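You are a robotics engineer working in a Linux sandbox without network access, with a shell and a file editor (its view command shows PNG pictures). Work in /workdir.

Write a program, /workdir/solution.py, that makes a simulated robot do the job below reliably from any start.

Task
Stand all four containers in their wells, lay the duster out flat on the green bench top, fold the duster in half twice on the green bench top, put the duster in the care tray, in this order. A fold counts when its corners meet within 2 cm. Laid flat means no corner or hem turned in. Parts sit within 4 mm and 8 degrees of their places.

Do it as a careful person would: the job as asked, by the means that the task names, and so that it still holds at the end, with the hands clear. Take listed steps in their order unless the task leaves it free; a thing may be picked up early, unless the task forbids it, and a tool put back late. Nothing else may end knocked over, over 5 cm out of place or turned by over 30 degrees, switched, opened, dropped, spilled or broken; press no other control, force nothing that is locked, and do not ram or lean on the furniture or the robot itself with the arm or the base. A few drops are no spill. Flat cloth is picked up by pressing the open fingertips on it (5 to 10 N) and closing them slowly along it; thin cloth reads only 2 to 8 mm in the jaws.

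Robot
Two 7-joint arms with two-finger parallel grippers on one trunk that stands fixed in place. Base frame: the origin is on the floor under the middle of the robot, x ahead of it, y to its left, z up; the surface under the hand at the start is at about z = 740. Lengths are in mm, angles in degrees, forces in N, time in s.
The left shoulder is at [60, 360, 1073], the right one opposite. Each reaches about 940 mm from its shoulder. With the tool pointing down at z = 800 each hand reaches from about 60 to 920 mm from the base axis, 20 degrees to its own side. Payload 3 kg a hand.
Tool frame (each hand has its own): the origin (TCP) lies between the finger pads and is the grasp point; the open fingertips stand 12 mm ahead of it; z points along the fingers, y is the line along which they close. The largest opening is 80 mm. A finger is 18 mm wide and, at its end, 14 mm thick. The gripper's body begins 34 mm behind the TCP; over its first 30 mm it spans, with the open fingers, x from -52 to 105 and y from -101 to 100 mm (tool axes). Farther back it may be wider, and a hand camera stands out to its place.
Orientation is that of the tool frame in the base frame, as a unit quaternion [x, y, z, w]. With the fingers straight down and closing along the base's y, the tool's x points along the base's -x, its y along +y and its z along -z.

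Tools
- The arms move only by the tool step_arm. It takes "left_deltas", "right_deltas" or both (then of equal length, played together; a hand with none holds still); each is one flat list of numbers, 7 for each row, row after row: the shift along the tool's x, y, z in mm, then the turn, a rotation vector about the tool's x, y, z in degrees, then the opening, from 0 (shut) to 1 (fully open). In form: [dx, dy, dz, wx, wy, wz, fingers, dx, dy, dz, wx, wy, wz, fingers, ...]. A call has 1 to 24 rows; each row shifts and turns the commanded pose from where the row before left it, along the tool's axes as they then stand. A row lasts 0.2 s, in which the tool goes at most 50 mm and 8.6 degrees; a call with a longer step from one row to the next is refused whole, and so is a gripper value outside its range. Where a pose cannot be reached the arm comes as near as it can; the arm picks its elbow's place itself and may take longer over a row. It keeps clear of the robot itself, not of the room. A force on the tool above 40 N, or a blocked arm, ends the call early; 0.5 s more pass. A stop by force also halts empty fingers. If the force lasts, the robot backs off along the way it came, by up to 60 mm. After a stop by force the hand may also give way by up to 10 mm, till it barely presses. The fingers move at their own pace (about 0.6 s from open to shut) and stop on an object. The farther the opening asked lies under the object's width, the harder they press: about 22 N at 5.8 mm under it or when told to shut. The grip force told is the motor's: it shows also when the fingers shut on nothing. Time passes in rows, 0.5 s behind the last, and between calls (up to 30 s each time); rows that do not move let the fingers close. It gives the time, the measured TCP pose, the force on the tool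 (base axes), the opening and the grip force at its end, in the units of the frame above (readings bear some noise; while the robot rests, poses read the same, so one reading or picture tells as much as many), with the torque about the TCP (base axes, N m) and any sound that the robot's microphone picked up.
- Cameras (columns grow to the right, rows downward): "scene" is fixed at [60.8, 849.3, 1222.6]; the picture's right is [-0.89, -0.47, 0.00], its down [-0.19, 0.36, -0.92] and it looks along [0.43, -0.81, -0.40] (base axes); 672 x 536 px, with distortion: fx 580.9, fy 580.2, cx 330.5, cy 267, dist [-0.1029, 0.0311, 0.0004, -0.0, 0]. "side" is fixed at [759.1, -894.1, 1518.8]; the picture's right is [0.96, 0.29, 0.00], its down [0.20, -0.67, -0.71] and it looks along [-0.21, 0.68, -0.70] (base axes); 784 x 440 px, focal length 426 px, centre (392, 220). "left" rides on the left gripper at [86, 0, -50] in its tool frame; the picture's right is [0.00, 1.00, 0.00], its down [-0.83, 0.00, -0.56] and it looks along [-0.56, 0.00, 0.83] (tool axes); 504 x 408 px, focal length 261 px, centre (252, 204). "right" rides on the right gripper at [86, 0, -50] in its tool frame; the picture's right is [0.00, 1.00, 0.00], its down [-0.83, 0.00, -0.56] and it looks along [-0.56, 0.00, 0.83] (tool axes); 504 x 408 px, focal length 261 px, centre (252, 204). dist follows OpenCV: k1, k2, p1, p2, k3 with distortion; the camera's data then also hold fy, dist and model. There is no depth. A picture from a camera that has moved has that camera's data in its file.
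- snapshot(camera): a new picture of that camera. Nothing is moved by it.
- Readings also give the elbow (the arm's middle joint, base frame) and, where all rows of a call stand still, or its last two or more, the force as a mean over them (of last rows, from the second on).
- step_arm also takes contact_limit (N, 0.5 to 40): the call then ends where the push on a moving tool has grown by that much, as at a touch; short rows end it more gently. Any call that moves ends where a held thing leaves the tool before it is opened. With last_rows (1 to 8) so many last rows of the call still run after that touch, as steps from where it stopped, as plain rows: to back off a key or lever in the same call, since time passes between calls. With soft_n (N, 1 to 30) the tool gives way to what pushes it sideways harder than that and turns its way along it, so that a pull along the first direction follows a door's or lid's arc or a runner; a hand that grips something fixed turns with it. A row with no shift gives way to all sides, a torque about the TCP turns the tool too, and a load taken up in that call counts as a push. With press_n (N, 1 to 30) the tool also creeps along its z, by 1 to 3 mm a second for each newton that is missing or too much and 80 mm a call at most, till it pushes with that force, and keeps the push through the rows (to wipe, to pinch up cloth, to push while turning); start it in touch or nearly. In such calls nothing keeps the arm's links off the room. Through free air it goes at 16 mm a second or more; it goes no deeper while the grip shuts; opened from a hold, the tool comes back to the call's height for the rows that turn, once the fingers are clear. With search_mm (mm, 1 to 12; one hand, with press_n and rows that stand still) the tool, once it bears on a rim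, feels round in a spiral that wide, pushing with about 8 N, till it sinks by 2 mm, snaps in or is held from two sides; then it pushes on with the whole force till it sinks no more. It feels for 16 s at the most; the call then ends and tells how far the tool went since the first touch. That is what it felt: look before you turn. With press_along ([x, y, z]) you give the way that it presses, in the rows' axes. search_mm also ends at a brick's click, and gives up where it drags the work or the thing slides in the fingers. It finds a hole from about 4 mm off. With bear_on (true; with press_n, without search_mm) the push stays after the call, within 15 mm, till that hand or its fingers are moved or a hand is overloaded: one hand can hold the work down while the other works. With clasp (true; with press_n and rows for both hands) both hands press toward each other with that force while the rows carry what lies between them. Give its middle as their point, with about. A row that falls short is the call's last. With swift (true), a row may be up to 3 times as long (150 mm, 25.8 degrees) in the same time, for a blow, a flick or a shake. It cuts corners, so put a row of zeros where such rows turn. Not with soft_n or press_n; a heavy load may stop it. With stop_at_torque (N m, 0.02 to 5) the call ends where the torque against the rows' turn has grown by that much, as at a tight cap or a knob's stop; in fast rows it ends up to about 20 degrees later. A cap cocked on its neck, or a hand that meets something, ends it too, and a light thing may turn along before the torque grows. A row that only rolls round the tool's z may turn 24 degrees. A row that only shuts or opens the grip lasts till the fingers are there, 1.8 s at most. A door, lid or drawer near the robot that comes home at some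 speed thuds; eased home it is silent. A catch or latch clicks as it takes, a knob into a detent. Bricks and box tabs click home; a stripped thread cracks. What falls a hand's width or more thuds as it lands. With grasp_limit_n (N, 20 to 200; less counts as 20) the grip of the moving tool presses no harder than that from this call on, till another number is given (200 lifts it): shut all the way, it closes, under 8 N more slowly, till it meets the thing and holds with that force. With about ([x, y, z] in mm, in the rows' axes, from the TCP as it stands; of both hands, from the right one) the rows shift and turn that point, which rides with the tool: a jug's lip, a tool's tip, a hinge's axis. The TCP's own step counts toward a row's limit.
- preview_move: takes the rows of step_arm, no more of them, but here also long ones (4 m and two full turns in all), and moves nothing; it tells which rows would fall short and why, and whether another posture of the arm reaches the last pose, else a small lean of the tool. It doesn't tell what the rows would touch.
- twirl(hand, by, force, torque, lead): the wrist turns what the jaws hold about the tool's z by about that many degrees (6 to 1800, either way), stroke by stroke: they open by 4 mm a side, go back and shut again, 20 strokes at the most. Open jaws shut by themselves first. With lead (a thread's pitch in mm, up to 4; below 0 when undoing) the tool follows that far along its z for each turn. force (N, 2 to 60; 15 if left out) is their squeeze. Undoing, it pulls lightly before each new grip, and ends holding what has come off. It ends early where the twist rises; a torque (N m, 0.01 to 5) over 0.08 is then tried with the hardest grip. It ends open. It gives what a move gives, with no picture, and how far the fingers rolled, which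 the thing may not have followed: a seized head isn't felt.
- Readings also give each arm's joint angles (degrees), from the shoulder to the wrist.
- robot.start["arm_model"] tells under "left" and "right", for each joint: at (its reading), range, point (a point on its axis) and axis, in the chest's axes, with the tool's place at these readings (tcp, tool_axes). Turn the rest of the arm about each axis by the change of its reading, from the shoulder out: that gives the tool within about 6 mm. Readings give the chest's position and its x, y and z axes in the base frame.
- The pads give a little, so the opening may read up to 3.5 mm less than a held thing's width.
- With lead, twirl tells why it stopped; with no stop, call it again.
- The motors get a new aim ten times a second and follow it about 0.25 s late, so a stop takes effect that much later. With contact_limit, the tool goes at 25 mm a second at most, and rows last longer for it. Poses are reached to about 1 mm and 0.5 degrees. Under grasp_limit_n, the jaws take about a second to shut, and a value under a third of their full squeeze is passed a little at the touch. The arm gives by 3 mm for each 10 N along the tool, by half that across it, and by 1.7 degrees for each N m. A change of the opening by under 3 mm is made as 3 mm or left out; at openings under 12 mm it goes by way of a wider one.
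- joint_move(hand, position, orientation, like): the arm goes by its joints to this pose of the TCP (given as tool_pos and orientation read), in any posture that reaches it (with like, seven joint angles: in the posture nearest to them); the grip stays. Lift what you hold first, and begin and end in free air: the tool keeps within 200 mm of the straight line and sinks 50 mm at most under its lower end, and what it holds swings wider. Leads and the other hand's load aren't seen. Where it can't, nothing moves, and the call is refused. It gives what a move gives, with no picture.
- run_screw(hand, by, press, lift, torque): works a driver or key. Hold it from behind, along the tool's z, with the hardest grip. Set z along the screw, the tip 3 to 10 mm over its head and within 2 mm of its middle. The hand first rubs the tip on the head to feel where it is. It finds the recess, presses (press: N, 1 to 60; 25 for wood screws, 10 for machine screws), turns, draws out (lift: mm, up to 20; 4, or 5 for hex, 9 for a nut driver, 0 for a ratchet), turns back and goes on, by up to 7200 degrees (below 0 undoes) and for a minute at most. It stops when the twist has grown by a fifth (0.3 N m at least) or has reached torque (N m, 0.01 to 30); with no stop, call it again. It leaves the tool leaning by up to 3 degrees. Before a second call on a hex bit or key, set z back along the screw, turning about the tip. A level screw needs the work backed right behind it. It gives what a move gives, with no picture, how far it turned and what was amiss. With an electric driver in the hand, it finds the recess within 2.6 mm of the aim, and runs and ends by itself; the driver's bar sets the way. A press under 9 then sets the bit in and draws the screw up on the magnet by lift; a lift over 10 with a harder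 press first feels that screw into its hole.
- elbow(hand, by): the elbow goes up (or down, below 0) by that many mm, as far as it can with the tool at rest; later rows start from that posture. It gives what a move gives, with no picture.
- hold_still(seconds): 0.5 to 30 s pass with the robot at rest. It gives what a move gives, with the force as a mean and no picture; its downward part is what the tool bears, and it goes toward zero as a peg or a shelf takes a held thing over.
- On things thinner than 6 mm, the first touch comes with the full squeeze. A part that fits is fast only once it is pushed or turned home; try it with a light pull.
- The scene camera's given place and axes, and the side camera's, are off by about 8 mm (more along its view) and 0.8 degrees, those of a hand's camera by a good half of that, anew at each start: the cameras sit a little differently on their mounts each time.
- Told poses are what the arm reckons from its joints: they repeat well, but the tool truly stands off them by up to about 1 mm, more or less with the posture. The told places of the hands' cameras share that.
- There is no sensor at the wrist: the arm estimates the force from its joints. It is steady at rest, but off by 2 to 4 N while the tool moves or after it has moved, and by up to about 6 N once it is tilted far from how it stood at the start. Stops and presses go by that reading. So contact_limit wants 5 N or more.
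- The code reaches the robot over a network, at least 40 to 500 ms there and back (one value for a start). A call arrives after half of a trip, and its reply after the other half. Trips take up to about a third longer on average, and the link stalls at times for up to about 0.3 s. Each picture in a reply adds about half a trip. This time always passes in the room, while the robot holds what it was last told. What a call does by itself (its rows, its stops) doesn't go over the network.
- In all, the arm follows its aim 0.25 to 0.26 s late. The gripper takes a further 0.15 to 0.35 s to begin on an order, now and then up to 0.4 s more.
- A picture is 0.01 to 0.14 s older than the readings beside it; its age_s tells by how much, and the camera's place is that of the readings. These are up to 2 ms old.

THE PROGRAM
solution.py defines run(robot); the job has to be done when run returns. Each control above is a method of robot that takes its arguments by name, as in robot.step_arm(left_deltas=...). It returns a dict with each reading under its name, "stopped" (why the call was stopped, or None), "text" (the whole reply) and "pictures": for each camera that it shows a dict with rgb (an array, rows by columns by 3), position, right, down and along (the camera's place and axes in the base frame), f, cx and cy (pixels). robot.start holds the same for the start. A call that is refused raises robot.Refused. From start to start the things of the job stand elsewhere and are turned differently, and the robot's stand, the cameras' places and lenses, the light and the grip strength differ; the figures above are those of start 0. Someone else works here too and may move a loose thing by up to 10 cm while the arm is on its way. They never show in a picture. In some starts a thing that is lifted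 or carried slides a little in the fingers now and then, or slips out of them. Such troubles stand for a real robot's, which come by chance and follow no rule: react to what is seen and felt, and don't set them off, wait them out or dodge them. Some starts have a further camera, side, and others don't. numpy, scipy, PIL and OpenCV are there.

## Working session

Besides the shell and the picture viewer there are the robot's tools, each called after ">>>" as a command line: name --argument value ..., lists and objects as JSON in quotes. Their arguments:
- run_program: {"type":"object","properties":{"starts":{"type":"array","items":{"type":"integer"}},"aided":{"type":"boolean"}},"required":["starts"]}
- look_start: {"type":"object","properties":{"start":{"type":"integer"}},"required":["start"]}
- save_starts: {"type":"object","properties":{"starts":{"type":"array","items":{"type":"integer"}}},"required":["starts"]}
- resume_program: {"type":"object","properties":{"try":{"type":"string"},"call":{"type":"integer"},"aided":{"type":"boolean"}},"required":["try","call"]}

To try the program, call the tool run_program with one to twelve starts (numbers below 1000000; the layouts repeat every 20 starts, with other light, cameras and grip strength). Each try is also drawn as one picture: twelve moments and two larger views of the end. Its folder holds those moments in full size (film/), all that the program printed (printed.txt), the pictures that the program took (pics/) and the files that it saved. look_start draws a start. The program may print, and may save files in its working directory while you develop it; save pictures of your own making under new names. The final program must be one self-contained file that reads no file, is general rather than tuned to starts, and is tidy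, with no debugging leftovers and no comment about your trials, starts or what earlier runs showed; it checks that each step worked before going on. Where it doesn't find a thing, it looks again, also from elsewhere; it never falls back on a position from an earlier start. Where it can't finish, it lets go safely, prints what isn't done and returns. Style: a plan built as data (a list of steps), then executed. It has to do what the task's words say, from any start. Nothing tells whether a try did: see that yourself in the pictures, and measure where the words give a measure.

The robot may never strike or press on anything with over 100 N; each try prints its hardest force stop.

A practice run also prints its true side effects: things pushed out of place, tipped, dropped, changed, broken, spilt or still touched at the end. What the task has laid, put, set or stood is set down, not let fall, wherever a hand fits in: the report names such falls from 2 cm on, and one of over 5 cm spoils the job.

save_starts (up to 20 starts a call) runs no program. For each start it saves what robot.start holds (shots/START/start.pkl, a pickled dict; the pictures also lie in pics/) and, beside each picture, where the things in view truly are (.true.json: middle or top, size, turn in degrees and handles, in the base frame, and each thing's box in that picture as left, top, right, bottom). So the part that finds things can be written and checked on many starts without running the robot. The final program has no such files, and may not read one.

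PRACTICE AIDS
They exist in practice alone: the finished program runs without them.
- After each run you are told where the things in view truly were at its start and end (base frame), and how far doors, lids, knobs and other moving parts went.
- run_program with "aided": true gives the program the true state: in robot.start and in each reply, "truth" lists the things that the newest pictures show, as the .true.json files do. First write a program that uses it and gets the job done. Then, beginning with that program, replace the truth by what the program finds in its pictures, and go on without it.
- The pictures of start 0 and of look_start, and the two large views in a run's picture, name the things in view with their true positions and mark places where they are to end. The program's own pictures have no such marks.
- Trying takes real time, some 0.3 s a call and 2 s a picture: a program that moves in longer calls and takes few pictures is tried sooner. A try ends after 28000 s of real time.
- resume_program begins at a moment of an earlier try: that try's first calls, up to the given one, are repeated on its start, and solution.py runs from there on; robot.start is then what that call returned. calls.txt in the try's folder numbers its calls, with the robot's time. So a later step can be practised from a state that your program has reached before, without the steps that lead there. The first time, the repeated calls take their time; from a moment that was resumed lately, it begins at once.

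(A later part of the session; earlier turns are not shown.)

```bash
cd /workdir; cat src/a_head.py src/b_view.py src/c_things.py
```

```text
"""Stand the containers in their wells, then flatten the duster, fold it twice and lay it in the tray.

Lengths are in mm and angles in degrees, in the base frame unless a name says otherwise.
"""
from collections import Counter
from contextlib import suppress
from dataclasses import dataclass, replace
from functools import partial
from itertools import permutations, product
from typing import Callable

import cv2
import numpy as np
from scipy.ndimage import gaussian_filter1d, map_coordinates, minimum_filter1d
from scipy.optimize import least_squares, minimize
from scipy.spatial.transform import Rotation

HANDS = ("left", "right")
SIDE = {"left": 1, "right": -1}
OTHER = {"left": "right", "right": "left"}
SHOULDER = {hand: np.array([60.0, 360.0 * SIDE[hand], 1073.0]) for hand in HANDS}
CAMERA_ON_TOOL = np.array([86.0, 0.0, -50.0])
FINGERTIP = 12.0
FULL_OPENING = 80.0
WRIST = 228.0                                   # from the TCP back to the wrist
WRIST_REACH = 795.0
YAW_MIDDLE = {"left": -65, "right": 55}         # each hand can turn about 160 degrees either way from here
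PARKED_JOINTS = (0, -35, -15, 150, -10, 62, -70)
FINGER_ROW = 272                                # below this row the fingers stand in a hand camera's picture
BODY = np.array([[-52.0, -101.0, -150.0], [105.0, 101.0, -34.0]])      # a box round the gripper's body, in tool axes
UP = np.array([0.0, 0.0, 1.0])

BENCH_Z = 740.0
TRAVEL_Z = BENCH_Z + 150                        # the empty fingers clear everything on the bench
CARRY_Z = BENCH_Z + 122                         # so does a container's foot
HOVER = 110.0
FOOT = 28.0                                     # so much of a held container shows below the fingers
SURVEY_VIEWS = ((150, 1160, 0), (40, 1000, 0), (190, 1000, 90), (60, 1160, 125), (300, 1160, -75), (40, 1000, -75))
CLOTH_SIDE = 316.0
PINCH_OPENING = 64.0
HANGING_Z = 1350.0
HANGS_FROM_CORNER = 335.0                       # the duster hangs this long only from a single corner
SCOOP_TILT = 20.0
STRIP_OVERHANG = 17.0
PACKET_OVERHANG = 20.0

# The tray in its own frame: x runs from the open bed to the block with the wells.
TRAY_HALF = np.array([150.0, 120.0])
TRAY_CORNERS = TRAY_HALF * [[1, 1], [1, -1], [-1, -1], [-1, 1]]
TRAY_TOP = BENCH_Z + 28
TRAY_FLOOR = BENCH_Z + 8
TRAY_BED = np.array([-31.0, 0.0])
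TRAY_BED_HALF = 110.0


@dataclass(frozen=True)
class Container:
    name: str
    parts: tuple        # (bottom height, top height, bottom radius, top radius, colour), from the foot up
    colour: str         # the colour that gives it away
    grip_height: float
    lying_grip: tuple   # to stand it up: the hand's pitch, and the grip's distance from its foot and height over the bench
    well: tuple         # x, y and radius of its well in the tray's frame

    @property
    def radius(self):
        return max(part[2] for part in self.parts)

    @property
    def height(self):
        return self.parts[-1][1]

    def slice(self, low, high):
        """The piece of it between these heights."""
        return replace(self, parts=tuple((max(part[0], low), min(part[1], high), *part[2:])
                                         for part in self.parts if part[0] < high and part[1] > low))


CONTAINERS = (
    Container("wax stick", ((0, 62, 12, 12, "green"),), "green", 42, (-46, 55, 19), (115, -90.3, 13.2)),
    Container("grease tub", ((0, 50, 15, 15, "red"), (50, 60, 15, 15, "grey")), "red", 42, (-49, 51, 22.5), (115, -37.6, 16.2)),
    Container("polish pot", ((0, 21, 22.5, 22.5, "grey"), (21, 53, 23, 23, "blue")), "blue", 38, (-55, 42, 29), (115, 24.5, 24.2)),
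    Container("oil bottle", ((0, 23, 16.5, 16.5, "yellow"), (23, 50, 16.5, 16.5, "grey"), (50, 60, 16.5, 16.5, "yellow"),
                             (60, 72, 16.5, 8, "yellow"), (72, 85, 8.3, 8.3, "red"), (85, 100, 3, 2, "red")),
              "red", 84, (-48, 56, 22), (115, 86.9, 17.7)),
)


class Setback(Exception):
    """A step did not go as it should and is to be tried again."""


class Unfolded(Setback):
    """The duster has lost its shape and has to be laid flat anew."""


# ---------------------------------------------------------------- geometry

def norm(v):
    return np.linalg.norm(v, axis=-1)


def unit(v):
    return v / np.maximum(norm(v), 1e-9)[..., None]


def heading(v):
    return np.degrees(np.arctan2(v[1], v[0]))


def towards(angle):
    return np.array([np.cos(np.radians(angle)), np.sin(np.radians(angle))])


def across(v):
    return np.stack([-v[..., 1], v[..., 0]], -1)


def wrap(angle, middle=0.0, period=360.0):
    return (angle - middle + period / 2) % period - period / 2 + middle


def at(xy, z):
    xy = np.asarray(xy, float)[..., :2]
    return np.concatenate([xy, np.broadcast_to(np.asarray(z, float), xy.shape[:-1])[..., None]], -1)


def turn(axis, angle):
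    return Rotation.from_euler(axis, angle, degrees=True)


def attitude(yaw=0.0, pitch=0.0):
    """Fingers down; at yaw 0 the camera is on the robot's side; pitch swings the fingers away from the camera."""
    return turn("z", yaw) * turn("y", 180 - pitch)


def fit_line(points):
    """A point on the line through most of the points, its direction, and which points lie on it."""
    ends = np.random.default_rng(0).integers(len(points), size=(60, 2))
    ends = ends[ends[:, 0] != ends[:, 1]]
    normals = across(unit(points[ends[:, 0]] - points[ends[:, 1]]))
    near = abs(np.einsum("kpi,ki->kp", points[None] - points[ends[:, :1]], normals)) < 1.5
    on_line = near[near.sum(1).argmax()]
    middle = points[on_line].mean(0)
    return middle, np.linalg.svd(points[on_line] - middle, full_matrices=False)[2][0], on_line


# ---------------------------------------------------------------- pictures

class View:
    """A hand camera's picture, its pose corrected for how the camera sits on its mount, and its colours."""

    def __init__(self, picture, mount, bench_tint=None):
        self.rgb = np.asarray(picture["rgb"], np.float32)
        self.focal = picture["f"]
        self.centre = np.array([picture["cx"], picture["cy"]])
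        self.told_place = np.array(picture["position"], float)
        self.told_axes = np.array([picture["right"], picture["down"], picture["along"]], float).T
        self.seat(mount)
        self.sort_colours(bench_tint)

    def seat(self, mount):
        self.place = self.told_place + self.told_axes @ mount[:3]
        self.axes = self.told_axes @ Rotation.from_rotvec(mount[3:], degrees=True).as_matrix()

    def sort_colours(self, tint):
        """Colours are judged against the bench's own, which takes out exposure and cast."""
        logs = np.log(cv2.GaussianBlur(self.rgb, (0, 0), 0.8) + 6)
        chroma = logs[..., ::2] - logs[..., 1:2]
        sample = chroma[::3, ::3].reshape(-1, 2)
        if tint is None:
            tint = np.median(sample[sample[:, 0] < np.percentile(sample[:, 0], 15)], 0)
        for _ in range(3):
            alike = norm(sample - tint) < 0.06
            if alike.mean() > 0.05:
                tint = np.median(sample[alike], 0)
        self.tint = tint
        u, v = np.moveaxis(chroma - tint, -1, 0)
        bench = np.hypot(u, v) < 0.07
        yellow = (v < -0.11) & (u > 0.02) & (u < 0.25 - 0.25 * v)
        red = (u > 0.5) & (v > -0.25 * u)
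        self.masks = {
            "bench": bench, "yellow": yellow, "red": red,
            "wood": (u > 0.24) & (v < 0.03) & ~yellow & ~red,
            "blue": (v > 0.24) & (u < 0.12),
            "green": (u < -0.1) & (v < -0.06),
            "grey": (np.hypot(u - 0.13, v - 0.09) < 0.12) & ~bench,
        }

    def project(self, points):
        local = (np.asarray(points, float) - self.place) @ self.axes
        return self.centre + self.focal * local[..., :2] / np.maximum(local[..., 2:], 1e-3)

    def rays(self, pixels):
        return at((np.asarray(pixels, float) - self.centre) / self.focal, 1.0) @ self.axes.T

    def on_plane(self, pixels, z):
        rays = self.rays(pixels)
        return (self.place + rays * (z - self.place[2]) / np.minimum(rays[..., 2:], -1e-3))[..., :2]

    def shows(self, pixels, margin=3):
        height, width = self.rgb.shape[:2]
        return (abs(pixels[..., 0] - width / 2) < width / 2 - margin) & (abs(pixels[..., 1] - height / 2) < height / 2 - margin)

    @staticmethod
    def sample(image, pixels):
        where = [pixels[..., 1] - 0.5, pixels[..., 0] - 0.5]
        if image.ndim == 2:
            return map_coordinates(image.astype(np.float32), where, order=1, mode="nearest")
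        return np.stack([map_coordinates(image[..., k], where, order=1, mode="nearest") for k in range(3)], -1)

    def find_edges(self, pixels, outward, reach, inside=None, outside=None):
        """Slide each pixel along its normal to the strongest edge; gives the new pixels and the edges' strength.

        With masks given, only edges count that have those colours on their inner and outer side.
        """
        steps = np.arange(-reach - 3, reach + 3.01, 0.5)
        probes = pixels[:, None] + outward[:, None] * steps[:, None]
        slope = norm(gaussian_filter1d(self.sample(self.rgb, probes), 1.6, axis=1, order=1)) * 2
        score = slope[:, 6:-6].copy()
        if inside is not None:
            score *= self.sample(inside, probes[:, :-12]) > 0.5
        if outside is not None:
            score *= self.sample(outside, probes[:, 12:]) > 0.5
        rows, best = np.arange(len(pixels)), score.argmax(1) + 6
        low, peak, high = (slope[rows, best + k] for k in (-1, 0, 1))
        shift = steps[best] + 0.25 * (low - high) / np.minimum(low - 2 * peak + high, -1e-6)
        found = pixels + outward * shift[:, None]
        valid = (peak >= np.maximum(low, high)) & self.shows(found)
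        return found, score.max(1) * valid


def bench_pixels(view):
    """The bench top's points in this picture."""
    mask = cv2.morphologyEx(view.masks["bench"].astype(np.uint8), cv2.MORPH_OPEN, np.ones((5, 5), np.uint8))
    count, labels, stats, _ = cv2.connectedComponentsWithStats(mask)
    rows, columns = np.nonzero(np.isin(labels, [k for k in range(1, count) if stats[k, 4] > 4000]))
    return view.on_plane(np.stack([columns, rows], -1) + 0.5, BENCH_Z)


def bench_edge(view, outward, position):
    """Two pixels far apart on the bench's edge that faces outward, sought near position; None if too little shows."""
    outward = np.array(outward, float)
    line = at(abs(outward) * position + np.outer(np.arange(-1100, 1100, 4), across(outward)), BENCH_Z)
    pixels = view.project(line)
    normals = across(unit(view.project(line + at(across(outward), 0)) - pixels))
    normals *= np.sign(np.sum(normals * (view.project(line + at(outward, 0)) - pixels), -1))[:, None]
    seen = view.shows(pixels)
    if seen.sum() < 20 or (view.place - line[0])[:2] @ outward > 0:
        return None
    found, strength = view.find_edges(pixels[seen], normals[seen], 18, view.masks["bench"], ~view.masks["bench"])
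    found = found[strength > 4]
    if len(found) < 20:
        return None
    middle, direction, on_line = fit_line(found)
    span = np.percentile((found[on_line] - middle) @ direction, [5, 95])
    return middle + np.outer(span, direction) if on_line.sum() >= 20 and np.ptp(span) > 90 else None


# ---------------------------------------------------------------- finding the tray and the containers

def snap_to_edges(view, outline, start, sigma, reaches, find_edges):
    """Adjust a model's values until its outline(values) -> (points, outward points) lies on the picture's edges.

    Gives the values, the outline's pixels, and which of these lie on an edge.
    """
    values = np.array(start, float)
    for reach in reaches:
        points, outer = outline(values)
        pixels = view.project(points)
        normals = unit(view.project(outer) - pixels)
        found, strength = find_edges(pixels, normals, reach)
        used = view.shows(pixels) & (strength > 3)

        def gaps(trial):
            return np.sum((view.project(outline(trial, values)[0]) - found) * normals, -1)

        fit = least_squares(lambda trial: np.r_[gaps(trial)[used] / 0.5, (trial - start) / sigma], values, loss="cauchy", x_scale=sigma)
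        on_edge, values = used & (abs(gaps(fit.x)) < 1), fit.x
    return values, pixels, on_edge


@dataclass
class Tray:
    middle: np.ndarray
    angle: float
    lift: float = 0.0       # how much higher than it is the tray seems in the picture it was fitted to

    def spot(self, local):
        local = np.asarray(local, float)
        return self.middle + local[..., :1] * towards(self.angle) + local[..., 1:2] * towards(self.angle + 90)

    def local(self, xy):
        offset = np.asarray(xy, float)[..., :2] - self.middle
        return np.stack([offset @ towards(self.angle), offset @ towards(self.angle + 90)], -1)

    def distance(self, xy):
        return norm(np.maximum(abs(self.local(xy)) - TRAY_HALF, 0))


def rough_tray(view, area, angles):
    """The best match of the tray's shape with the wood seen inside area = (x0, y0, x1, y1)."""
    pitch = 3.0
    xs, ys = np.arange(area[0], area[2], pitch), np.arange(area[1], area[3], pitch)
    pixels = view.project(at(np.stack(np.meshgrid(xs, ys, indexing="ij"), -1), TRAY_TOP - 6))
    wood, bench = (view.sample(view.masks[name], pixels) * view.shows(pixels) for name in ("wood", "bench"))
    offsets = np.stack(np.meshgrid(*[np.arange(-70, 71) * pitch] * 2, indexing="ij"), -1)
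    best = (-np.inf, None)
    for angle in angles:
        gap = Tray(np.zeros(2), angle).distance(offsets)
        inner, band = (gap == 0).astype(np.float32), ((gap > 0) & (gap < 20)).astype(np.float32)
        score = cv2.filter2D(wood - bench, -1, inner - band, borderType=cv2.BORDER_CONSTANT) / (inner + band).sum()
        i, j = np.unravel_index(score.argmax(), score.shape)
        if score[i, j] > best[0]:
            best = (score[i, j], Tray(np.array([xs[i], ys[j]]), angle))
    return best[1] if best[0] > 0.3 else None


def fit_tray(view, guess, free_wells):
    """The tray's pose from its silhouette and the rims of its empty wells, and how much of those was seen."""
    eye = guess.local(view.place)
    ring = np.stack([towards(a) for a in range(0, 360, 8)])
    local = [np.array(well[:2]) + well[2] * ring for well in free_wells]
    outward, heights = [ring] * len(local), [np.full(len(ring), TRAY_TOP)] * len(local)
    for normal in np.array([[1, 0], [-1, 0], [0, 1], [0, -1]]):
        side = (normal + np.outer(np.linspace(-0.9, 0.9, 25), across(normal))) * TRAY_HALF
        local.append(side)
        outward.append(np.tile(normal, (len(side), 1)))
        heights.append(np.full(len(side), BENCH_Z if (eye - side[0]) @ normal > 0 else TRAY_TOP))
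    local, outward, heights = map(np.concatenate, (local, outward, heights))

    def outline(values, _=None):
        tray = Tray(values[:2], values[2])
        return at(tray.spot(local), heights + values[3]), at(tray.spot(local + outward), heights + values[3])

    def find_edges(pixels, normals, reach):
        rims, wood = len(free_wells) * len(ring), view.masks["wood"]
        return map(np.concatenate, zip(view.find_edges(pixels[:rims], normals[:rims], reach),
                                       view.find_edges(pixels[rims:], normals[rims:], reach, wood, ~wood)))

    start, sigma = np.r_[guess.middle, guess.angle, 0], np.array([10, 10, 3, ((view.place[2] - TRAY_TOP) / 240) ** 2])
    values, pixels, on_edge = snap_to_edges(view, outline, start, sigma, (10, 6, 3, 2), find_edges)
    bare = cv2.dilate((view.masks["wood"] | view.masks["bench"]).astype(np.uint8), np.ones((5, 5), np.uint8))
    unhidden = view.shows(pixels) & (view.sample(bare, pixels) > 0.5)
    return Tray(values[:2], values[2], values[3]), on_edge.sum() / max(unhidden.sum(), 50)


def fit_mount(views, front, end, tray):
    """How a camera sits on its mount, from how its views disagree about the bench's edges and the tray.

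    Gives the mount and where this camera then sees the front edge and the left end.
    """
    edges, trays = [], []
    for view in views:
        for axis, outward, position in ((0, (-1, 0), front), (1, (0, 1), end)):
            pixels = bench_edge(view, outward, position)
            if pixels is not None:
                edges.append((view, axis, pixels))
        if view.shows(view.project(at(tray.spot(TRAY_CORNERS * 0.6), TRAY_TOP))).all():
            seen, share = fit_tray(view, tray, [container.well for container in CONTAINERS])
            if share > 0.6:
                trays.append((view, view.project(at(seen.spot(TRAY_CORNERS), TRAY_TOP + seen.lift))))
    if sum(axis == 0 for _, axis, _ in edges) < 4:
        raise Setback("the bench's front edge was not seen often enough")
    start = np.r_[np.zeros(6), front, end, tray.middle, tray.angle]

    def misfit(values):
        for view in views:
            view.seat(values[:6])
        errors = [view.on_plane(pixels, BENCH_Z)[:, axis] - values[6 + axis] for view, axis, pixels in edges]
        errors += [(view.on_plane(pixels, TRAY_TOP) - Tray(values[8:10], values[10]).spot(TRAY_CORNERS)).ravel() / 1.5
                   for view, pixels in trays]
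        return np.r_[np.concatenate(errors) / 0.6, (values - start) / [4, 4, 5, 0.5, 0.5, 0.5, 30, 30, 30, 30, 10]]

    values = least_squares(misfit, start, loss="soft_l1", f_scale=2).x
    return values[:6], values[6], values[7]


def rings(foot, axis, heights, radii, count=36):
    """Circles about a container's axis, and the outward direction at each of their points."""
    first = unit(np.cross(axis, [0.6, 0.64, 0.48]))
    angles = np.linspace(0, 2 * np.pi, count, endpoint=False)[:, None]
    spokes = np.cos(angles) * first + np.sin(angles) * np.cross(axis, first)
    return foot + np.asarray(heights, float)[:, None, None] * axis + np.asarray(radii, float)[:, None, None] * spokes, spokes


def surface(container, foot, axis):
    return np.vstack([rings(foot, axis, np.linspace(*part[:2], 4), np.linspace(*part[2:4], 4), 16)[0].reshape(-1, 3)
                      for part in container.parts])


def colour_match(view, container, foot, axis):
    """How well the picture's colours agree with the container in this pose: 1 at best, about 0 on bare bench."""
    parts = sorted(container.parts, key=lambda part: part[0] * np.sign((view.place - foot) @ axis))
    hulls = [view.project(rings(foot, axis, part[:2], part[2:4], 16)[0].reshape(-1, 3)) for part in parts]
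    low, high = (np.clip(bound, 0, view.rgb.shape[1::-1]).astype(int)
                 for bound in (np.min(hulls, (0, 1)) - 5, np.max(hulls, (0, 1)) + 6))
    if (high - low).min() < 8:
        return 0.0
    drawing = np.zeros((high - low)[::-1], np.uint8)
    for number, hull in enumerate(hulls, 1):
        cv2.fillConvexPoly(drawing, cv2.convexHull(((hull - low - 0.5) * 8).astype(np.int32)), number, shift=3)
    window = np.s_[low[1]:high[1], low[0]:high[0]]
    hits = sum(view.masks[part[4]][window][drawing == number].sum() for number, part in enumerate(parts, 1))
    fringe = (cv2.dilate(drawing, np.ones((7, 7), np.uint8)) > 0) & (drawing == 0)
    spill = view.masks[container.colour][window][fringe].sum()
    return (hits - spill) / max(cv2.contourArea(cv2.convexHull(np.concatenate(hulls).astype(np.float32))), (drawing > 0).sum(), 1)


def fit_container(view, container, pose, start, sigma, up_to=np.inf):
    """Fit the values of pose(values) -> (foot, axis): by colours first, then by the silhouette of its round body."""
    start, sigma, shape = np.array(start, float), np.array(sigma, float), container.slice(0, up_to)
    simplex = np.vstack([start, start + np.diag(sigma / 2)])
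    rough = minimize(lambda values: -colour_match(view, shape, *pose(values)), start, method="Nelder-Mead",
                     options={"initial_simplex": simplex, "xatol": 0.5, "fatol": 0.01, "maxfev": 90})
    if -rough.fun < 0.4:
        return rough.x, -rough.fun
    top = max(part[1] for part in shape.parts if part[3] > container.radius - 1)
    heights = np.linspace(0, top, 16)

    def outline(values, seen_at=None):
        foot, axis = pose(values if seen_at is None else seen_at)
        points, spokes = rings(foot, axis, heights, [container.radius] * len(heights), 72)
        facing = np.sum((view.place - points[0]) * spokes, -1) > 0
        keep = np.zeros(points.shape[:2], bool)
        keep[:, facing != np.roll(facing, 1)] = True
        keep[0, facing] = True
        keep[-1, ~facing] = top == container.height
        points, spokes = rings(*pose(values), heights, [container.radius] * len(heights), 72)
        return points[keep], (points + spokes)[keep]

    return snap_to_edges(view, outline, rough.x, sigma, (3, 2), view.find_edges)[0], -rough.fun


@dataclass
class Sighting:
    foot: np.ndarray
    axis: np.ndarray
    match: float

    @property
    def stands(self):
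        return self.axis[2] > 0.9


def find_container(view, container, floor=BENCH_Z):
    """Where the container stands or lies on the bench in this picture, if it is there."""
    count, _, stats, middles = cv2.connectedComponentsWithStats(view.masks[container.colour].astype(np.uint8))
    blobs = [k for k in np.argsort(-stats[:, 4]) if k and stats[k, 4] >= 12][:4]
    marked = max((part for part in container.parts if part[4] == container.colour), key=lambda part: part[2])
    level = (marked[0] + marked[1]) / 2

    def standing(values):
        return at(values, floor), UP

    def lying(values):
        axis = at(towards(values[2]), 0)
        return at(values, floor + container.radius) - level * axis, axis

    sightings = []
    for pixel in middles[blobs] + 0.5:
        values, match = fit_container(view, container, standing, view.on_plane(pixel, floor + level), [8, 8])
        sightings.append(Sighting(*standing(values), match))
        if match < 0.85:
            xy = view.on_plane(pixel, floor + container.radius)
            angle = max(range(0, 360, 20), key=lambda a: colour_match(view, container, *lying([*xy, a])))
            values, match = fit_container(view, container, lying, [*xy, angle], [8, 8, 20])
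            sightings.append(Sighting(*lying(values), match - 0.08))
    best = max(sightings, key=lambda sighting: sighting.match, default=None)
    return best if best and best.match > 0.5 else None
```

```bash
cd /workdir; cat src/d_cloth.py src/e_arms.py
```

```text
# ---------------------------------------------------------------- finding the duster

@dataclass
class Box:
    """A rectangle-like outline; its corners run anticlockwise from the one behind and to the right of its heading."""
    corners: np.ndarray
    stray: float            # how far the outline strays from the four straight sides
    blunt: float            # how far the outline stays from the corners

    @property
    def middle(self):
        return self.corners.mean(0)

    @property
    def angle(self):
        a, b, c, d = self.corners
        return heading(b + c - a - d - across(c + d - a - b))

    @property
    def lengths(self):
        return norm(self.corners[[1, 2]] - self.corners[[0, 3]])

    @property
    def widths(self):
        return norm(self.corners[[3, 2]] - self.corners[[0, 1]])

    def measures(self, length, width, slack):
        return abs(self.lengths - length).max() < slack and abs(self.widths - width).max() < slack


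class Cloth:
    """The duster's outline on the bench, anticlockwise in steps of 2 mm."""

    def __init__(self, view, z=BENCH_Z + 2):
        mask = cv2.morphologyEx(view.masks["yellow"].astype(np.uint8), cv2.MORPH_OPEN, np.ones((3, 3), np.uint8))
        contours = cv2.findContours(mask, cv2.RETR_EXTERNAL, cv2.CHAIN_APPROX_NONE)[0]
        contour = max(contours, key=cv2.contourArea, default=None)
        if contour is None or cv2.contourArea(contour) < 1500:
            raise Setback("the duster is not in sight")
        pixels = gaussian_filter1d(contour[:, 0] + 0.5, 1.0, axis=0, mode="wrap")
        self.whole = view.shows(pixels, 4).all() and pixels[:, 1].max() < FINGER_ROW
        normals = unit(across(np.roll(pixels, -2, 0) - np.roll(pixels, 2, 0)))
        found, strength = view.find_edges(pixels, normals, 2)
        pixels = gaussian_filter1d(np.where(strength[:, None] > 4, found, pixels), 1.0, axis=0, mode="wrap")
        points = view.on_plane(np.vstack([pixels, pixels[:1]]), z)
        run = np.r_[0, np.cumsum(norm(np.diff(points, axis=0)))]
        self.outline = np.stack([np.interp(np.arange(0, run[-1], 2), run, points[:, k]) for k in (0, 1)], -1)
        moments = cv2.moments(self.outline.astype(np.float32))
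        self.area = moments["m00"]
        self.middle = np.array([moments["m10"], moments["m01"]]) / self.area
        if cv2.contourArea(self.outline.astype(np.float32), True) < 0:
            self.outline = self.outline[::-1]

    def depth(self, points):
        """How far inside the outline the points lie."""
        corner = self.outline.min(0) - 2
        drawing = np.zeros(np.ptp(self.outline, axis=0).astype(int)[::-1] + 5, np.uint8)
        cv2.fillPoly(drawing, [np.round(self.outline - corner).astype(np.int32)], 1)
        return View.sample(cv2.distanceTransform(drawing, cv2.DIST_L2, 5), points - corner + 0.5) - 0.5

    def farthest(self, scores):
        return self.outline[np.argmax(scores)]

    def pinches(self, wish, ridge, within):
        """The pinch (spot, ridge) nearest to wish that has cloth under both fingertips, in a list; empty if there is none."""
        spots = wish + np.stack(np.meshgrid(*[np.arange(-within, within + 1, 2)] * 2), -1).reshape(-1, 2)
        finger = across(ridge) * (PINCH_OPENING / 2 + 2)
        spots = spots[self.depth(np.stack([spots - finger, spots, spots + finger])).min(0) >= 5]
        return [(spot, ridge) for spot in spots[np.argsort(norm(spots - wish))[:1]]]

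    def tip_pinches(self, tip):
        """Pinches near this tip of the outline, the nearest first."""
        inward = heading(self.outline[norm(self.outline - tip) < 60].mean(0) - tip)
        pinches = [(norm(pinch[0] - tip) + abs(skew) / 8, pinch) for skew in (0, 25, -25, 45, -45, 70, -70, 90)
                   for pinch in self.pinches(tip + towards(inward) * 20, towards(inward + skew), 50)]
        return [pinch for _, pinch in sorted(pinches, key=lambda item: item[0])]

    def angles(self, arm):
        """The inner angle at each point of the outline, between the points so many mm before and after it."""
        before, after = (np.roll(self.outline, k * arm // 2, 0) - self.outline for k in (1, -1))
        return (heading(before.T) - heading(after.T)) % 360

    def corners(self):
        sharpness = self.angles(16) + self.angles(40)
        return np.nonzero((sharpness < 250) & (sharpness == minimum_filter1d(sharpness, 31, mode="wrap")))[0]

    def skew(self):
        """How far the outline is from a square corner at each of its points."""
        return abs(self.angles(24) - 90) / 2 + abs(self.angles(60) - 90) / 2

    def straight_run(self, start, way):
        """The points from this one on, anticlockwise (way 1) or clockwise (-1), for as long as the outline runs straight."""
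        arc = np.roll(self.outline, -start, 0)[np.arange(min(200, len(self.outline) // 2)) * way]
        for count in range(len(arc), 10, -1):
            chord, last = arc[count - 1] - arc[0], unit(arc[count - 1] - arc[count - 9])
            if abs((arc[:count] - arc[0]) @ across(unit(chord))).max() < 2 + norm(chord) / 28 and last @ unit(chord) > 0.9:
                break
        return arc[:count]

    def hems(self):
        """Straight hems as pairs of ends, the best first: whole ones between square corners, then long stretches from one."""
        skew, hems = self.skew(), []
        square = [corner for corner in self.corners() if skew[corner] < 25]
        for first, second in permutations(square, 2):
            arc = np.roll(self.outline, -first, 0)[:(second - first) % len(self.outline) + 1]
            chord = arc[-1] - arc[0]
            bow = abs((arc - arc[0]) @ across(unit(chord))).max()
            if -22 < norm(chord) - CLOTH_SIDE < 12 and bow < 18:
                hems.append((abs(norm(chord) - CLOTH_SIDE + 3) + bow + max(skew[first], skew[second]), arc[0], arc[-1]))
        for corner, way in product(square, (1, -1)):
            arc = self.straight_run(corner, way)
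            length = norm(arc[-1] - arc[0])
            if 215 < length < CLOTH_SIDE + 12 and skew[corner] < 18:
                hems.append((30 + skew[corner] + abs(CLOTH_SIDE - length) / 3, arc[0], arc[-1]))
        return [hem[1:] for hem in sorted(hems, key=lambda hem: hem[0]) if hem[0] < min(hem[0] for hem in hems) + 12]

    def box(self, near_angle):
        """The four straight sides that fit the outline, headed as nearly along near_angle as they allow."""
        rough = cv2.boxPoints(cv2.minAreaRect(self.outline.astype(np.float32))).astype(float)
        angle = wrap(heading(rough[1] - rough[0]), near_angle, 90)
        normals = np.stack([towards(angle + 90 * k) for k in (-1, 0, 1, 2)])
        gaps = (rough @ normals.T).max(0) - self.outline @ normals.T
        lines, stray = [], 0.0
        for side in range(4):
            points = self.outline[(gaps.argmin(1) == side) & (gaps[:, side - 1] > 15) & (gaps[:, side - 3] > 15)]
            if len(points) < 5:
                return Box(rough, np.inf, np.inf)
            middle = points.mean(0)
            normal = np.linalg.svd(points - middle, full_matrices=False)[2][1]
            lines.append(np.r_[normal, middle @ normal])
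            stray = max(stray, abs((points - middle) @ normal).max())
        pairs = [np.array([lines[side - 1], lines[side]]) for side in range(4)]
        corners = np.array([np.linalg.lstsq(pair[:, :2], pair[:, 2], rcond=None)[0] for pair in pairs])
        return Box(corners, stray, max(norm(self.outline - corner).min() for corner in corners))

    def lies_flat(self):
        box = self.box(0)
        return box.measures(CLOTH_SIDE, CLOTH_SIDE, 9) and box.stray < 9 and box.blunt < 8



def carve(views, middle, half, pitch):
    """The points of a grid that lie within the duster's silhouette in every one of these pictures."""
    points = middle + np.stack(np.meshgrid(*[np.arange(-extent, extent + 1, pitch) for extent in half]), -1).reshape(-1, 3)
    for view in views:
        mask = cv2.morphologyEx(view.masks["yellow"].astype(np.uint8), cv2.MORPH_OPEN, np.ones((2, 2), np.uint8))
        count, labels, stats, _ = cv2.connectedComponentsWithStats(mask)
        largest = max(range(1, count), key=lambda k: stats[k, 4], default=-1)
        silhouette = cv2.dilate((labels == largest).astype(np.uint8), np.ones((3, 3), np.uint8))
        points = points[view.shows(view.project(points))]
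        columns, rows = view.project(points).astype(int).T
        points = points[silhouette[rows, columns] > 0]
    if len(points) < 100:
        raise Setback("the hanging duster is not in sight")
    return points


def lowest(points):
    bottom = points[points[:, 2].argmin()]
    return points[(points[:, 2] < bottom[2] + 3) & (norm(points - bottom) < 20)].mean(0)


def layer(points, z):
    gaps = abs(points[:, 2] - z)
    return points[gaps < gaps.min() + 3]

# ---------------------------------------------------------------- moving the arms

@dataclass
class Pose:
    """Where a hand is to go; what is left out stays as it is."""
    place: np.ndarray = None
    attitude: Rotation = None
    opening: float = None

    def shifted(self, shift):
        return Pose(self.place + shift, self.attitude, self.opening)


def reaches(hand, pose):
    return norm(pose.place - pose.attitude.apply([0, 0, WRIST]) - SHOULDER[hand]) < WRIST_REACH


def leaning(hand, pose):
    """The pose with the fingers leant away from the shoulder as far as it takes to reach it."""
    axis = at(-across(unit((pose.place - SHOULDER[hand])[:2])), 0)
    for angle in range(0, 32, 2):
        leant = Pose(pose.place, Rotation.from_rotvec(axis * angle, degrees=True) * pose.attitude, pose.opening)
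        if reaches(hand, leant):
            break
    return leant


def yaw_of(hand, rotation):
    return wrap(heading(rotation.apply([0, 1, 0])) - 90, YAW_MIDDLE[hand])


def between(hand, start, end, share):
    """A pose part of the way; the hand turns the way round that its wrist allows."""
    yaws = [yaw_of(hand, pose.attitude) for pose in (start, end)]
    first, last = (turn("z", -yaw) * pose.attitude for yaw, pose in zip(yaws, (start, end)))
    lean = first * Rotation.from_rotvec((first.inv() * last).as_rotvec() * share)
    return Pose(start.place + (end.place - start.place) * share, turn("z", np.interp(share, (0, 1), yaws)) * lean, end.opening)


class Arms:
    def __init__(self, robot):
        self.robot = robot
        self.reading = dict(robot.start)
        self.opening = {hand: FULL_OPENING for hand in HANDS}
        self.wall = np.inf

    def pose(self, hand):
        return Pose(np.array(self.reading[hand + "_tool_pos"], float),
                    Rotation.from_quat(self.reading[hand + "_orientation"]), self.opening[hand])

    def place(self, hand):
        return self.pose(hand).place

    def width(self, hand):
        return self.reading[hand + "_grip_width"]

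    def holds(self, hand):
        return self.opening[hand] == 0 and self.width(hand) > 0.6

    def call(self, tool, **arguments):
        reply = getattr(self.robot, tool)(**arguments)
        self.reading.update(reply)
        return reply

    def play(self, tracks, **options):
        """Run whole poses, one for each row and hand; gives the reason if the robot stopped early."""
        rows = {}
        for hand, track in tracks.items():
            rows[hand] = [[*a.attitude.inv().apply(b.place - a.place),
                           *(a.attitude.inv() * b.attitude).as_rotvec(degrees=True), b.opening / FULL_OPENING]
                          for a, b in zip([self.pose(hand)] + track, track)]
        for first in range(0, len(track), 24):
            deltas = {hand + "_deltas": np.ravel(rows[hand][first:first + 24]).tolist() for hand in rows}
            stopped = self.call("step_arm", **deltas, **options)["stopped"]
            self.opening.update({hand: tracks[hand][:first + 24][-1].opening for hand in tracks})
            if stopped:
                return stopped
        return None

    def tracks(self, ways, step, rest):
        """Cut the hands' ways into rows; the ways' legs are run together."""
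        tracks = {hand: [self.pose(hand)] for hand in ways}
        for leg in zip(*ways.values()):
            ends, rows = {}, 0
            for hand, wish in zip(ways, leg):
                start = tracks[hand][-1]
                ends[hand] = Pose(*(old if new is None else new for old, new in zip(vars(start).values(), vars(wish).values())))
                tenth = between(hand, start, ends[hand], 0.1)
                rows = max(rows, norm(ends[hand].place - start.place) / step, ends[hand].opening != start.opening,
                           np.degrees((start.attitude.inv() * tenth.attitude).magnitude()) * 10 / 7.8)
            shares = np.linspace(0, 1, int(np.ceil(rows - 1e-6)) + 1)[1:]
            for hand in ways:
                start = tracks[hand][-1]
                tracks[hand] += [between(hand, start, ends[hand], share) for share in shares]
        return {hand: (track[1:] or track) + track[-1:] * rest for hand, track in tracks.items()}

    def move(self, ways, step=45, rest=0, slack=8):
        """Move along the ways, hand -> poses, by so many mm a row, and make sure that the hands got there."""
        tracks = self.tracks(ways, step, rest)
        stopped = self.play(tracks)
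        if stopped:
            raise Setback(stopped)
        for hand, track in tracks.items():
            if norm(self.place(hand) - track[-1].place) > slack:
                raise Setback(f"the {hand} hand fell short of {track[-1].place.round()}")

    def go(self, hand, *poses, **options):
        self.move({hand: poses}, **options)

    def rise(self, hands, by, step=30):
        self.move({hand: [Pose(self.place(hand) + UP * by)] for hand in hands}, step, slack=np.inf)

    def arch(self, hand, goal, height=TRAVEL_Z):
        """A way up clear of everything on the bench, across with room to turn, and down to the goal."""
        def raised(place, room=-np.inf):
            return np.array([min(place[0], self.wall - room), place[1], max(place[2], height)])

        return [Pose(raised(self.place(hand))), Pose(raised(self.place(hand), 160)),
                replace(goal, place=raised(goal.place, 160)), Pose(raised(goal.place)), goal]

    def travel(self, goals, height=TRAVEL_Z, rest=0):
        for hand in goals:
            if self.opening[hand] > 0 and abs(self.swing(hand)) > 45:
                self.park(hand)
        self.move({hand: self.arch(hand, goal, height) for hand, goal in goals.items()}, rest=rest)

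    def swing(self, hand):
        """The roll of the upper arm; as it grows, the elbow gets into the other arm's way."""
        return self.reading[hand + "_joint angles"][2]

    def park(self, hand):
        """Take the empty hand aside, and give its arm a plain posture again."""
        goal = Pose(np.array([400.0, SIDE[hand] * 520, 1060]), attitude(-SIDE[hand] * 60), FULL_OPENING)
        if norm(self.place(hand) - goal.place) > 20:
            self.move({hand: self.arch(hand, goal)}, slack=np.inf)
        if abs(self.swing(hand) - PARKED_JOINTS[2]) > 18:
            try:
                self.call("joint_move", hand=hand, position=goal.place.tolist(), orientation=goal.attitude.as_quat().tolist(),
                          like=list(PARKED_JOINTS))
            except self.robot.Refused:
                self.call("elbow", hand=hand, by=200)

    def touch(self, hand, shift, force=6):
        """Move by shift at most, gently, and tell whether the hand met something."""
        return bool(self.play(self.tracks({hand: [Pose(self.place(hand) + shift)]}, 5, 0), contact_limit=force))

    def shut_pressing(self, hands, force):
        """Press the open fingertips on what is under them and shut them slowly along it."""
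        for _ in range(3):
            openings = {hand: np.interp(range(16), (7, 13), (min(self.opening[hand], self.width(hand)), 0)) for hand in hands}
            tracks = {hand: [replace(self.pose(hand), opening=opening) for opening in openings[hand]] for hand in hands}
            if not self.play(tracks, press_n=force):
                return
            self.opening.update({hand: self.width(hand) for hand in hands})
```

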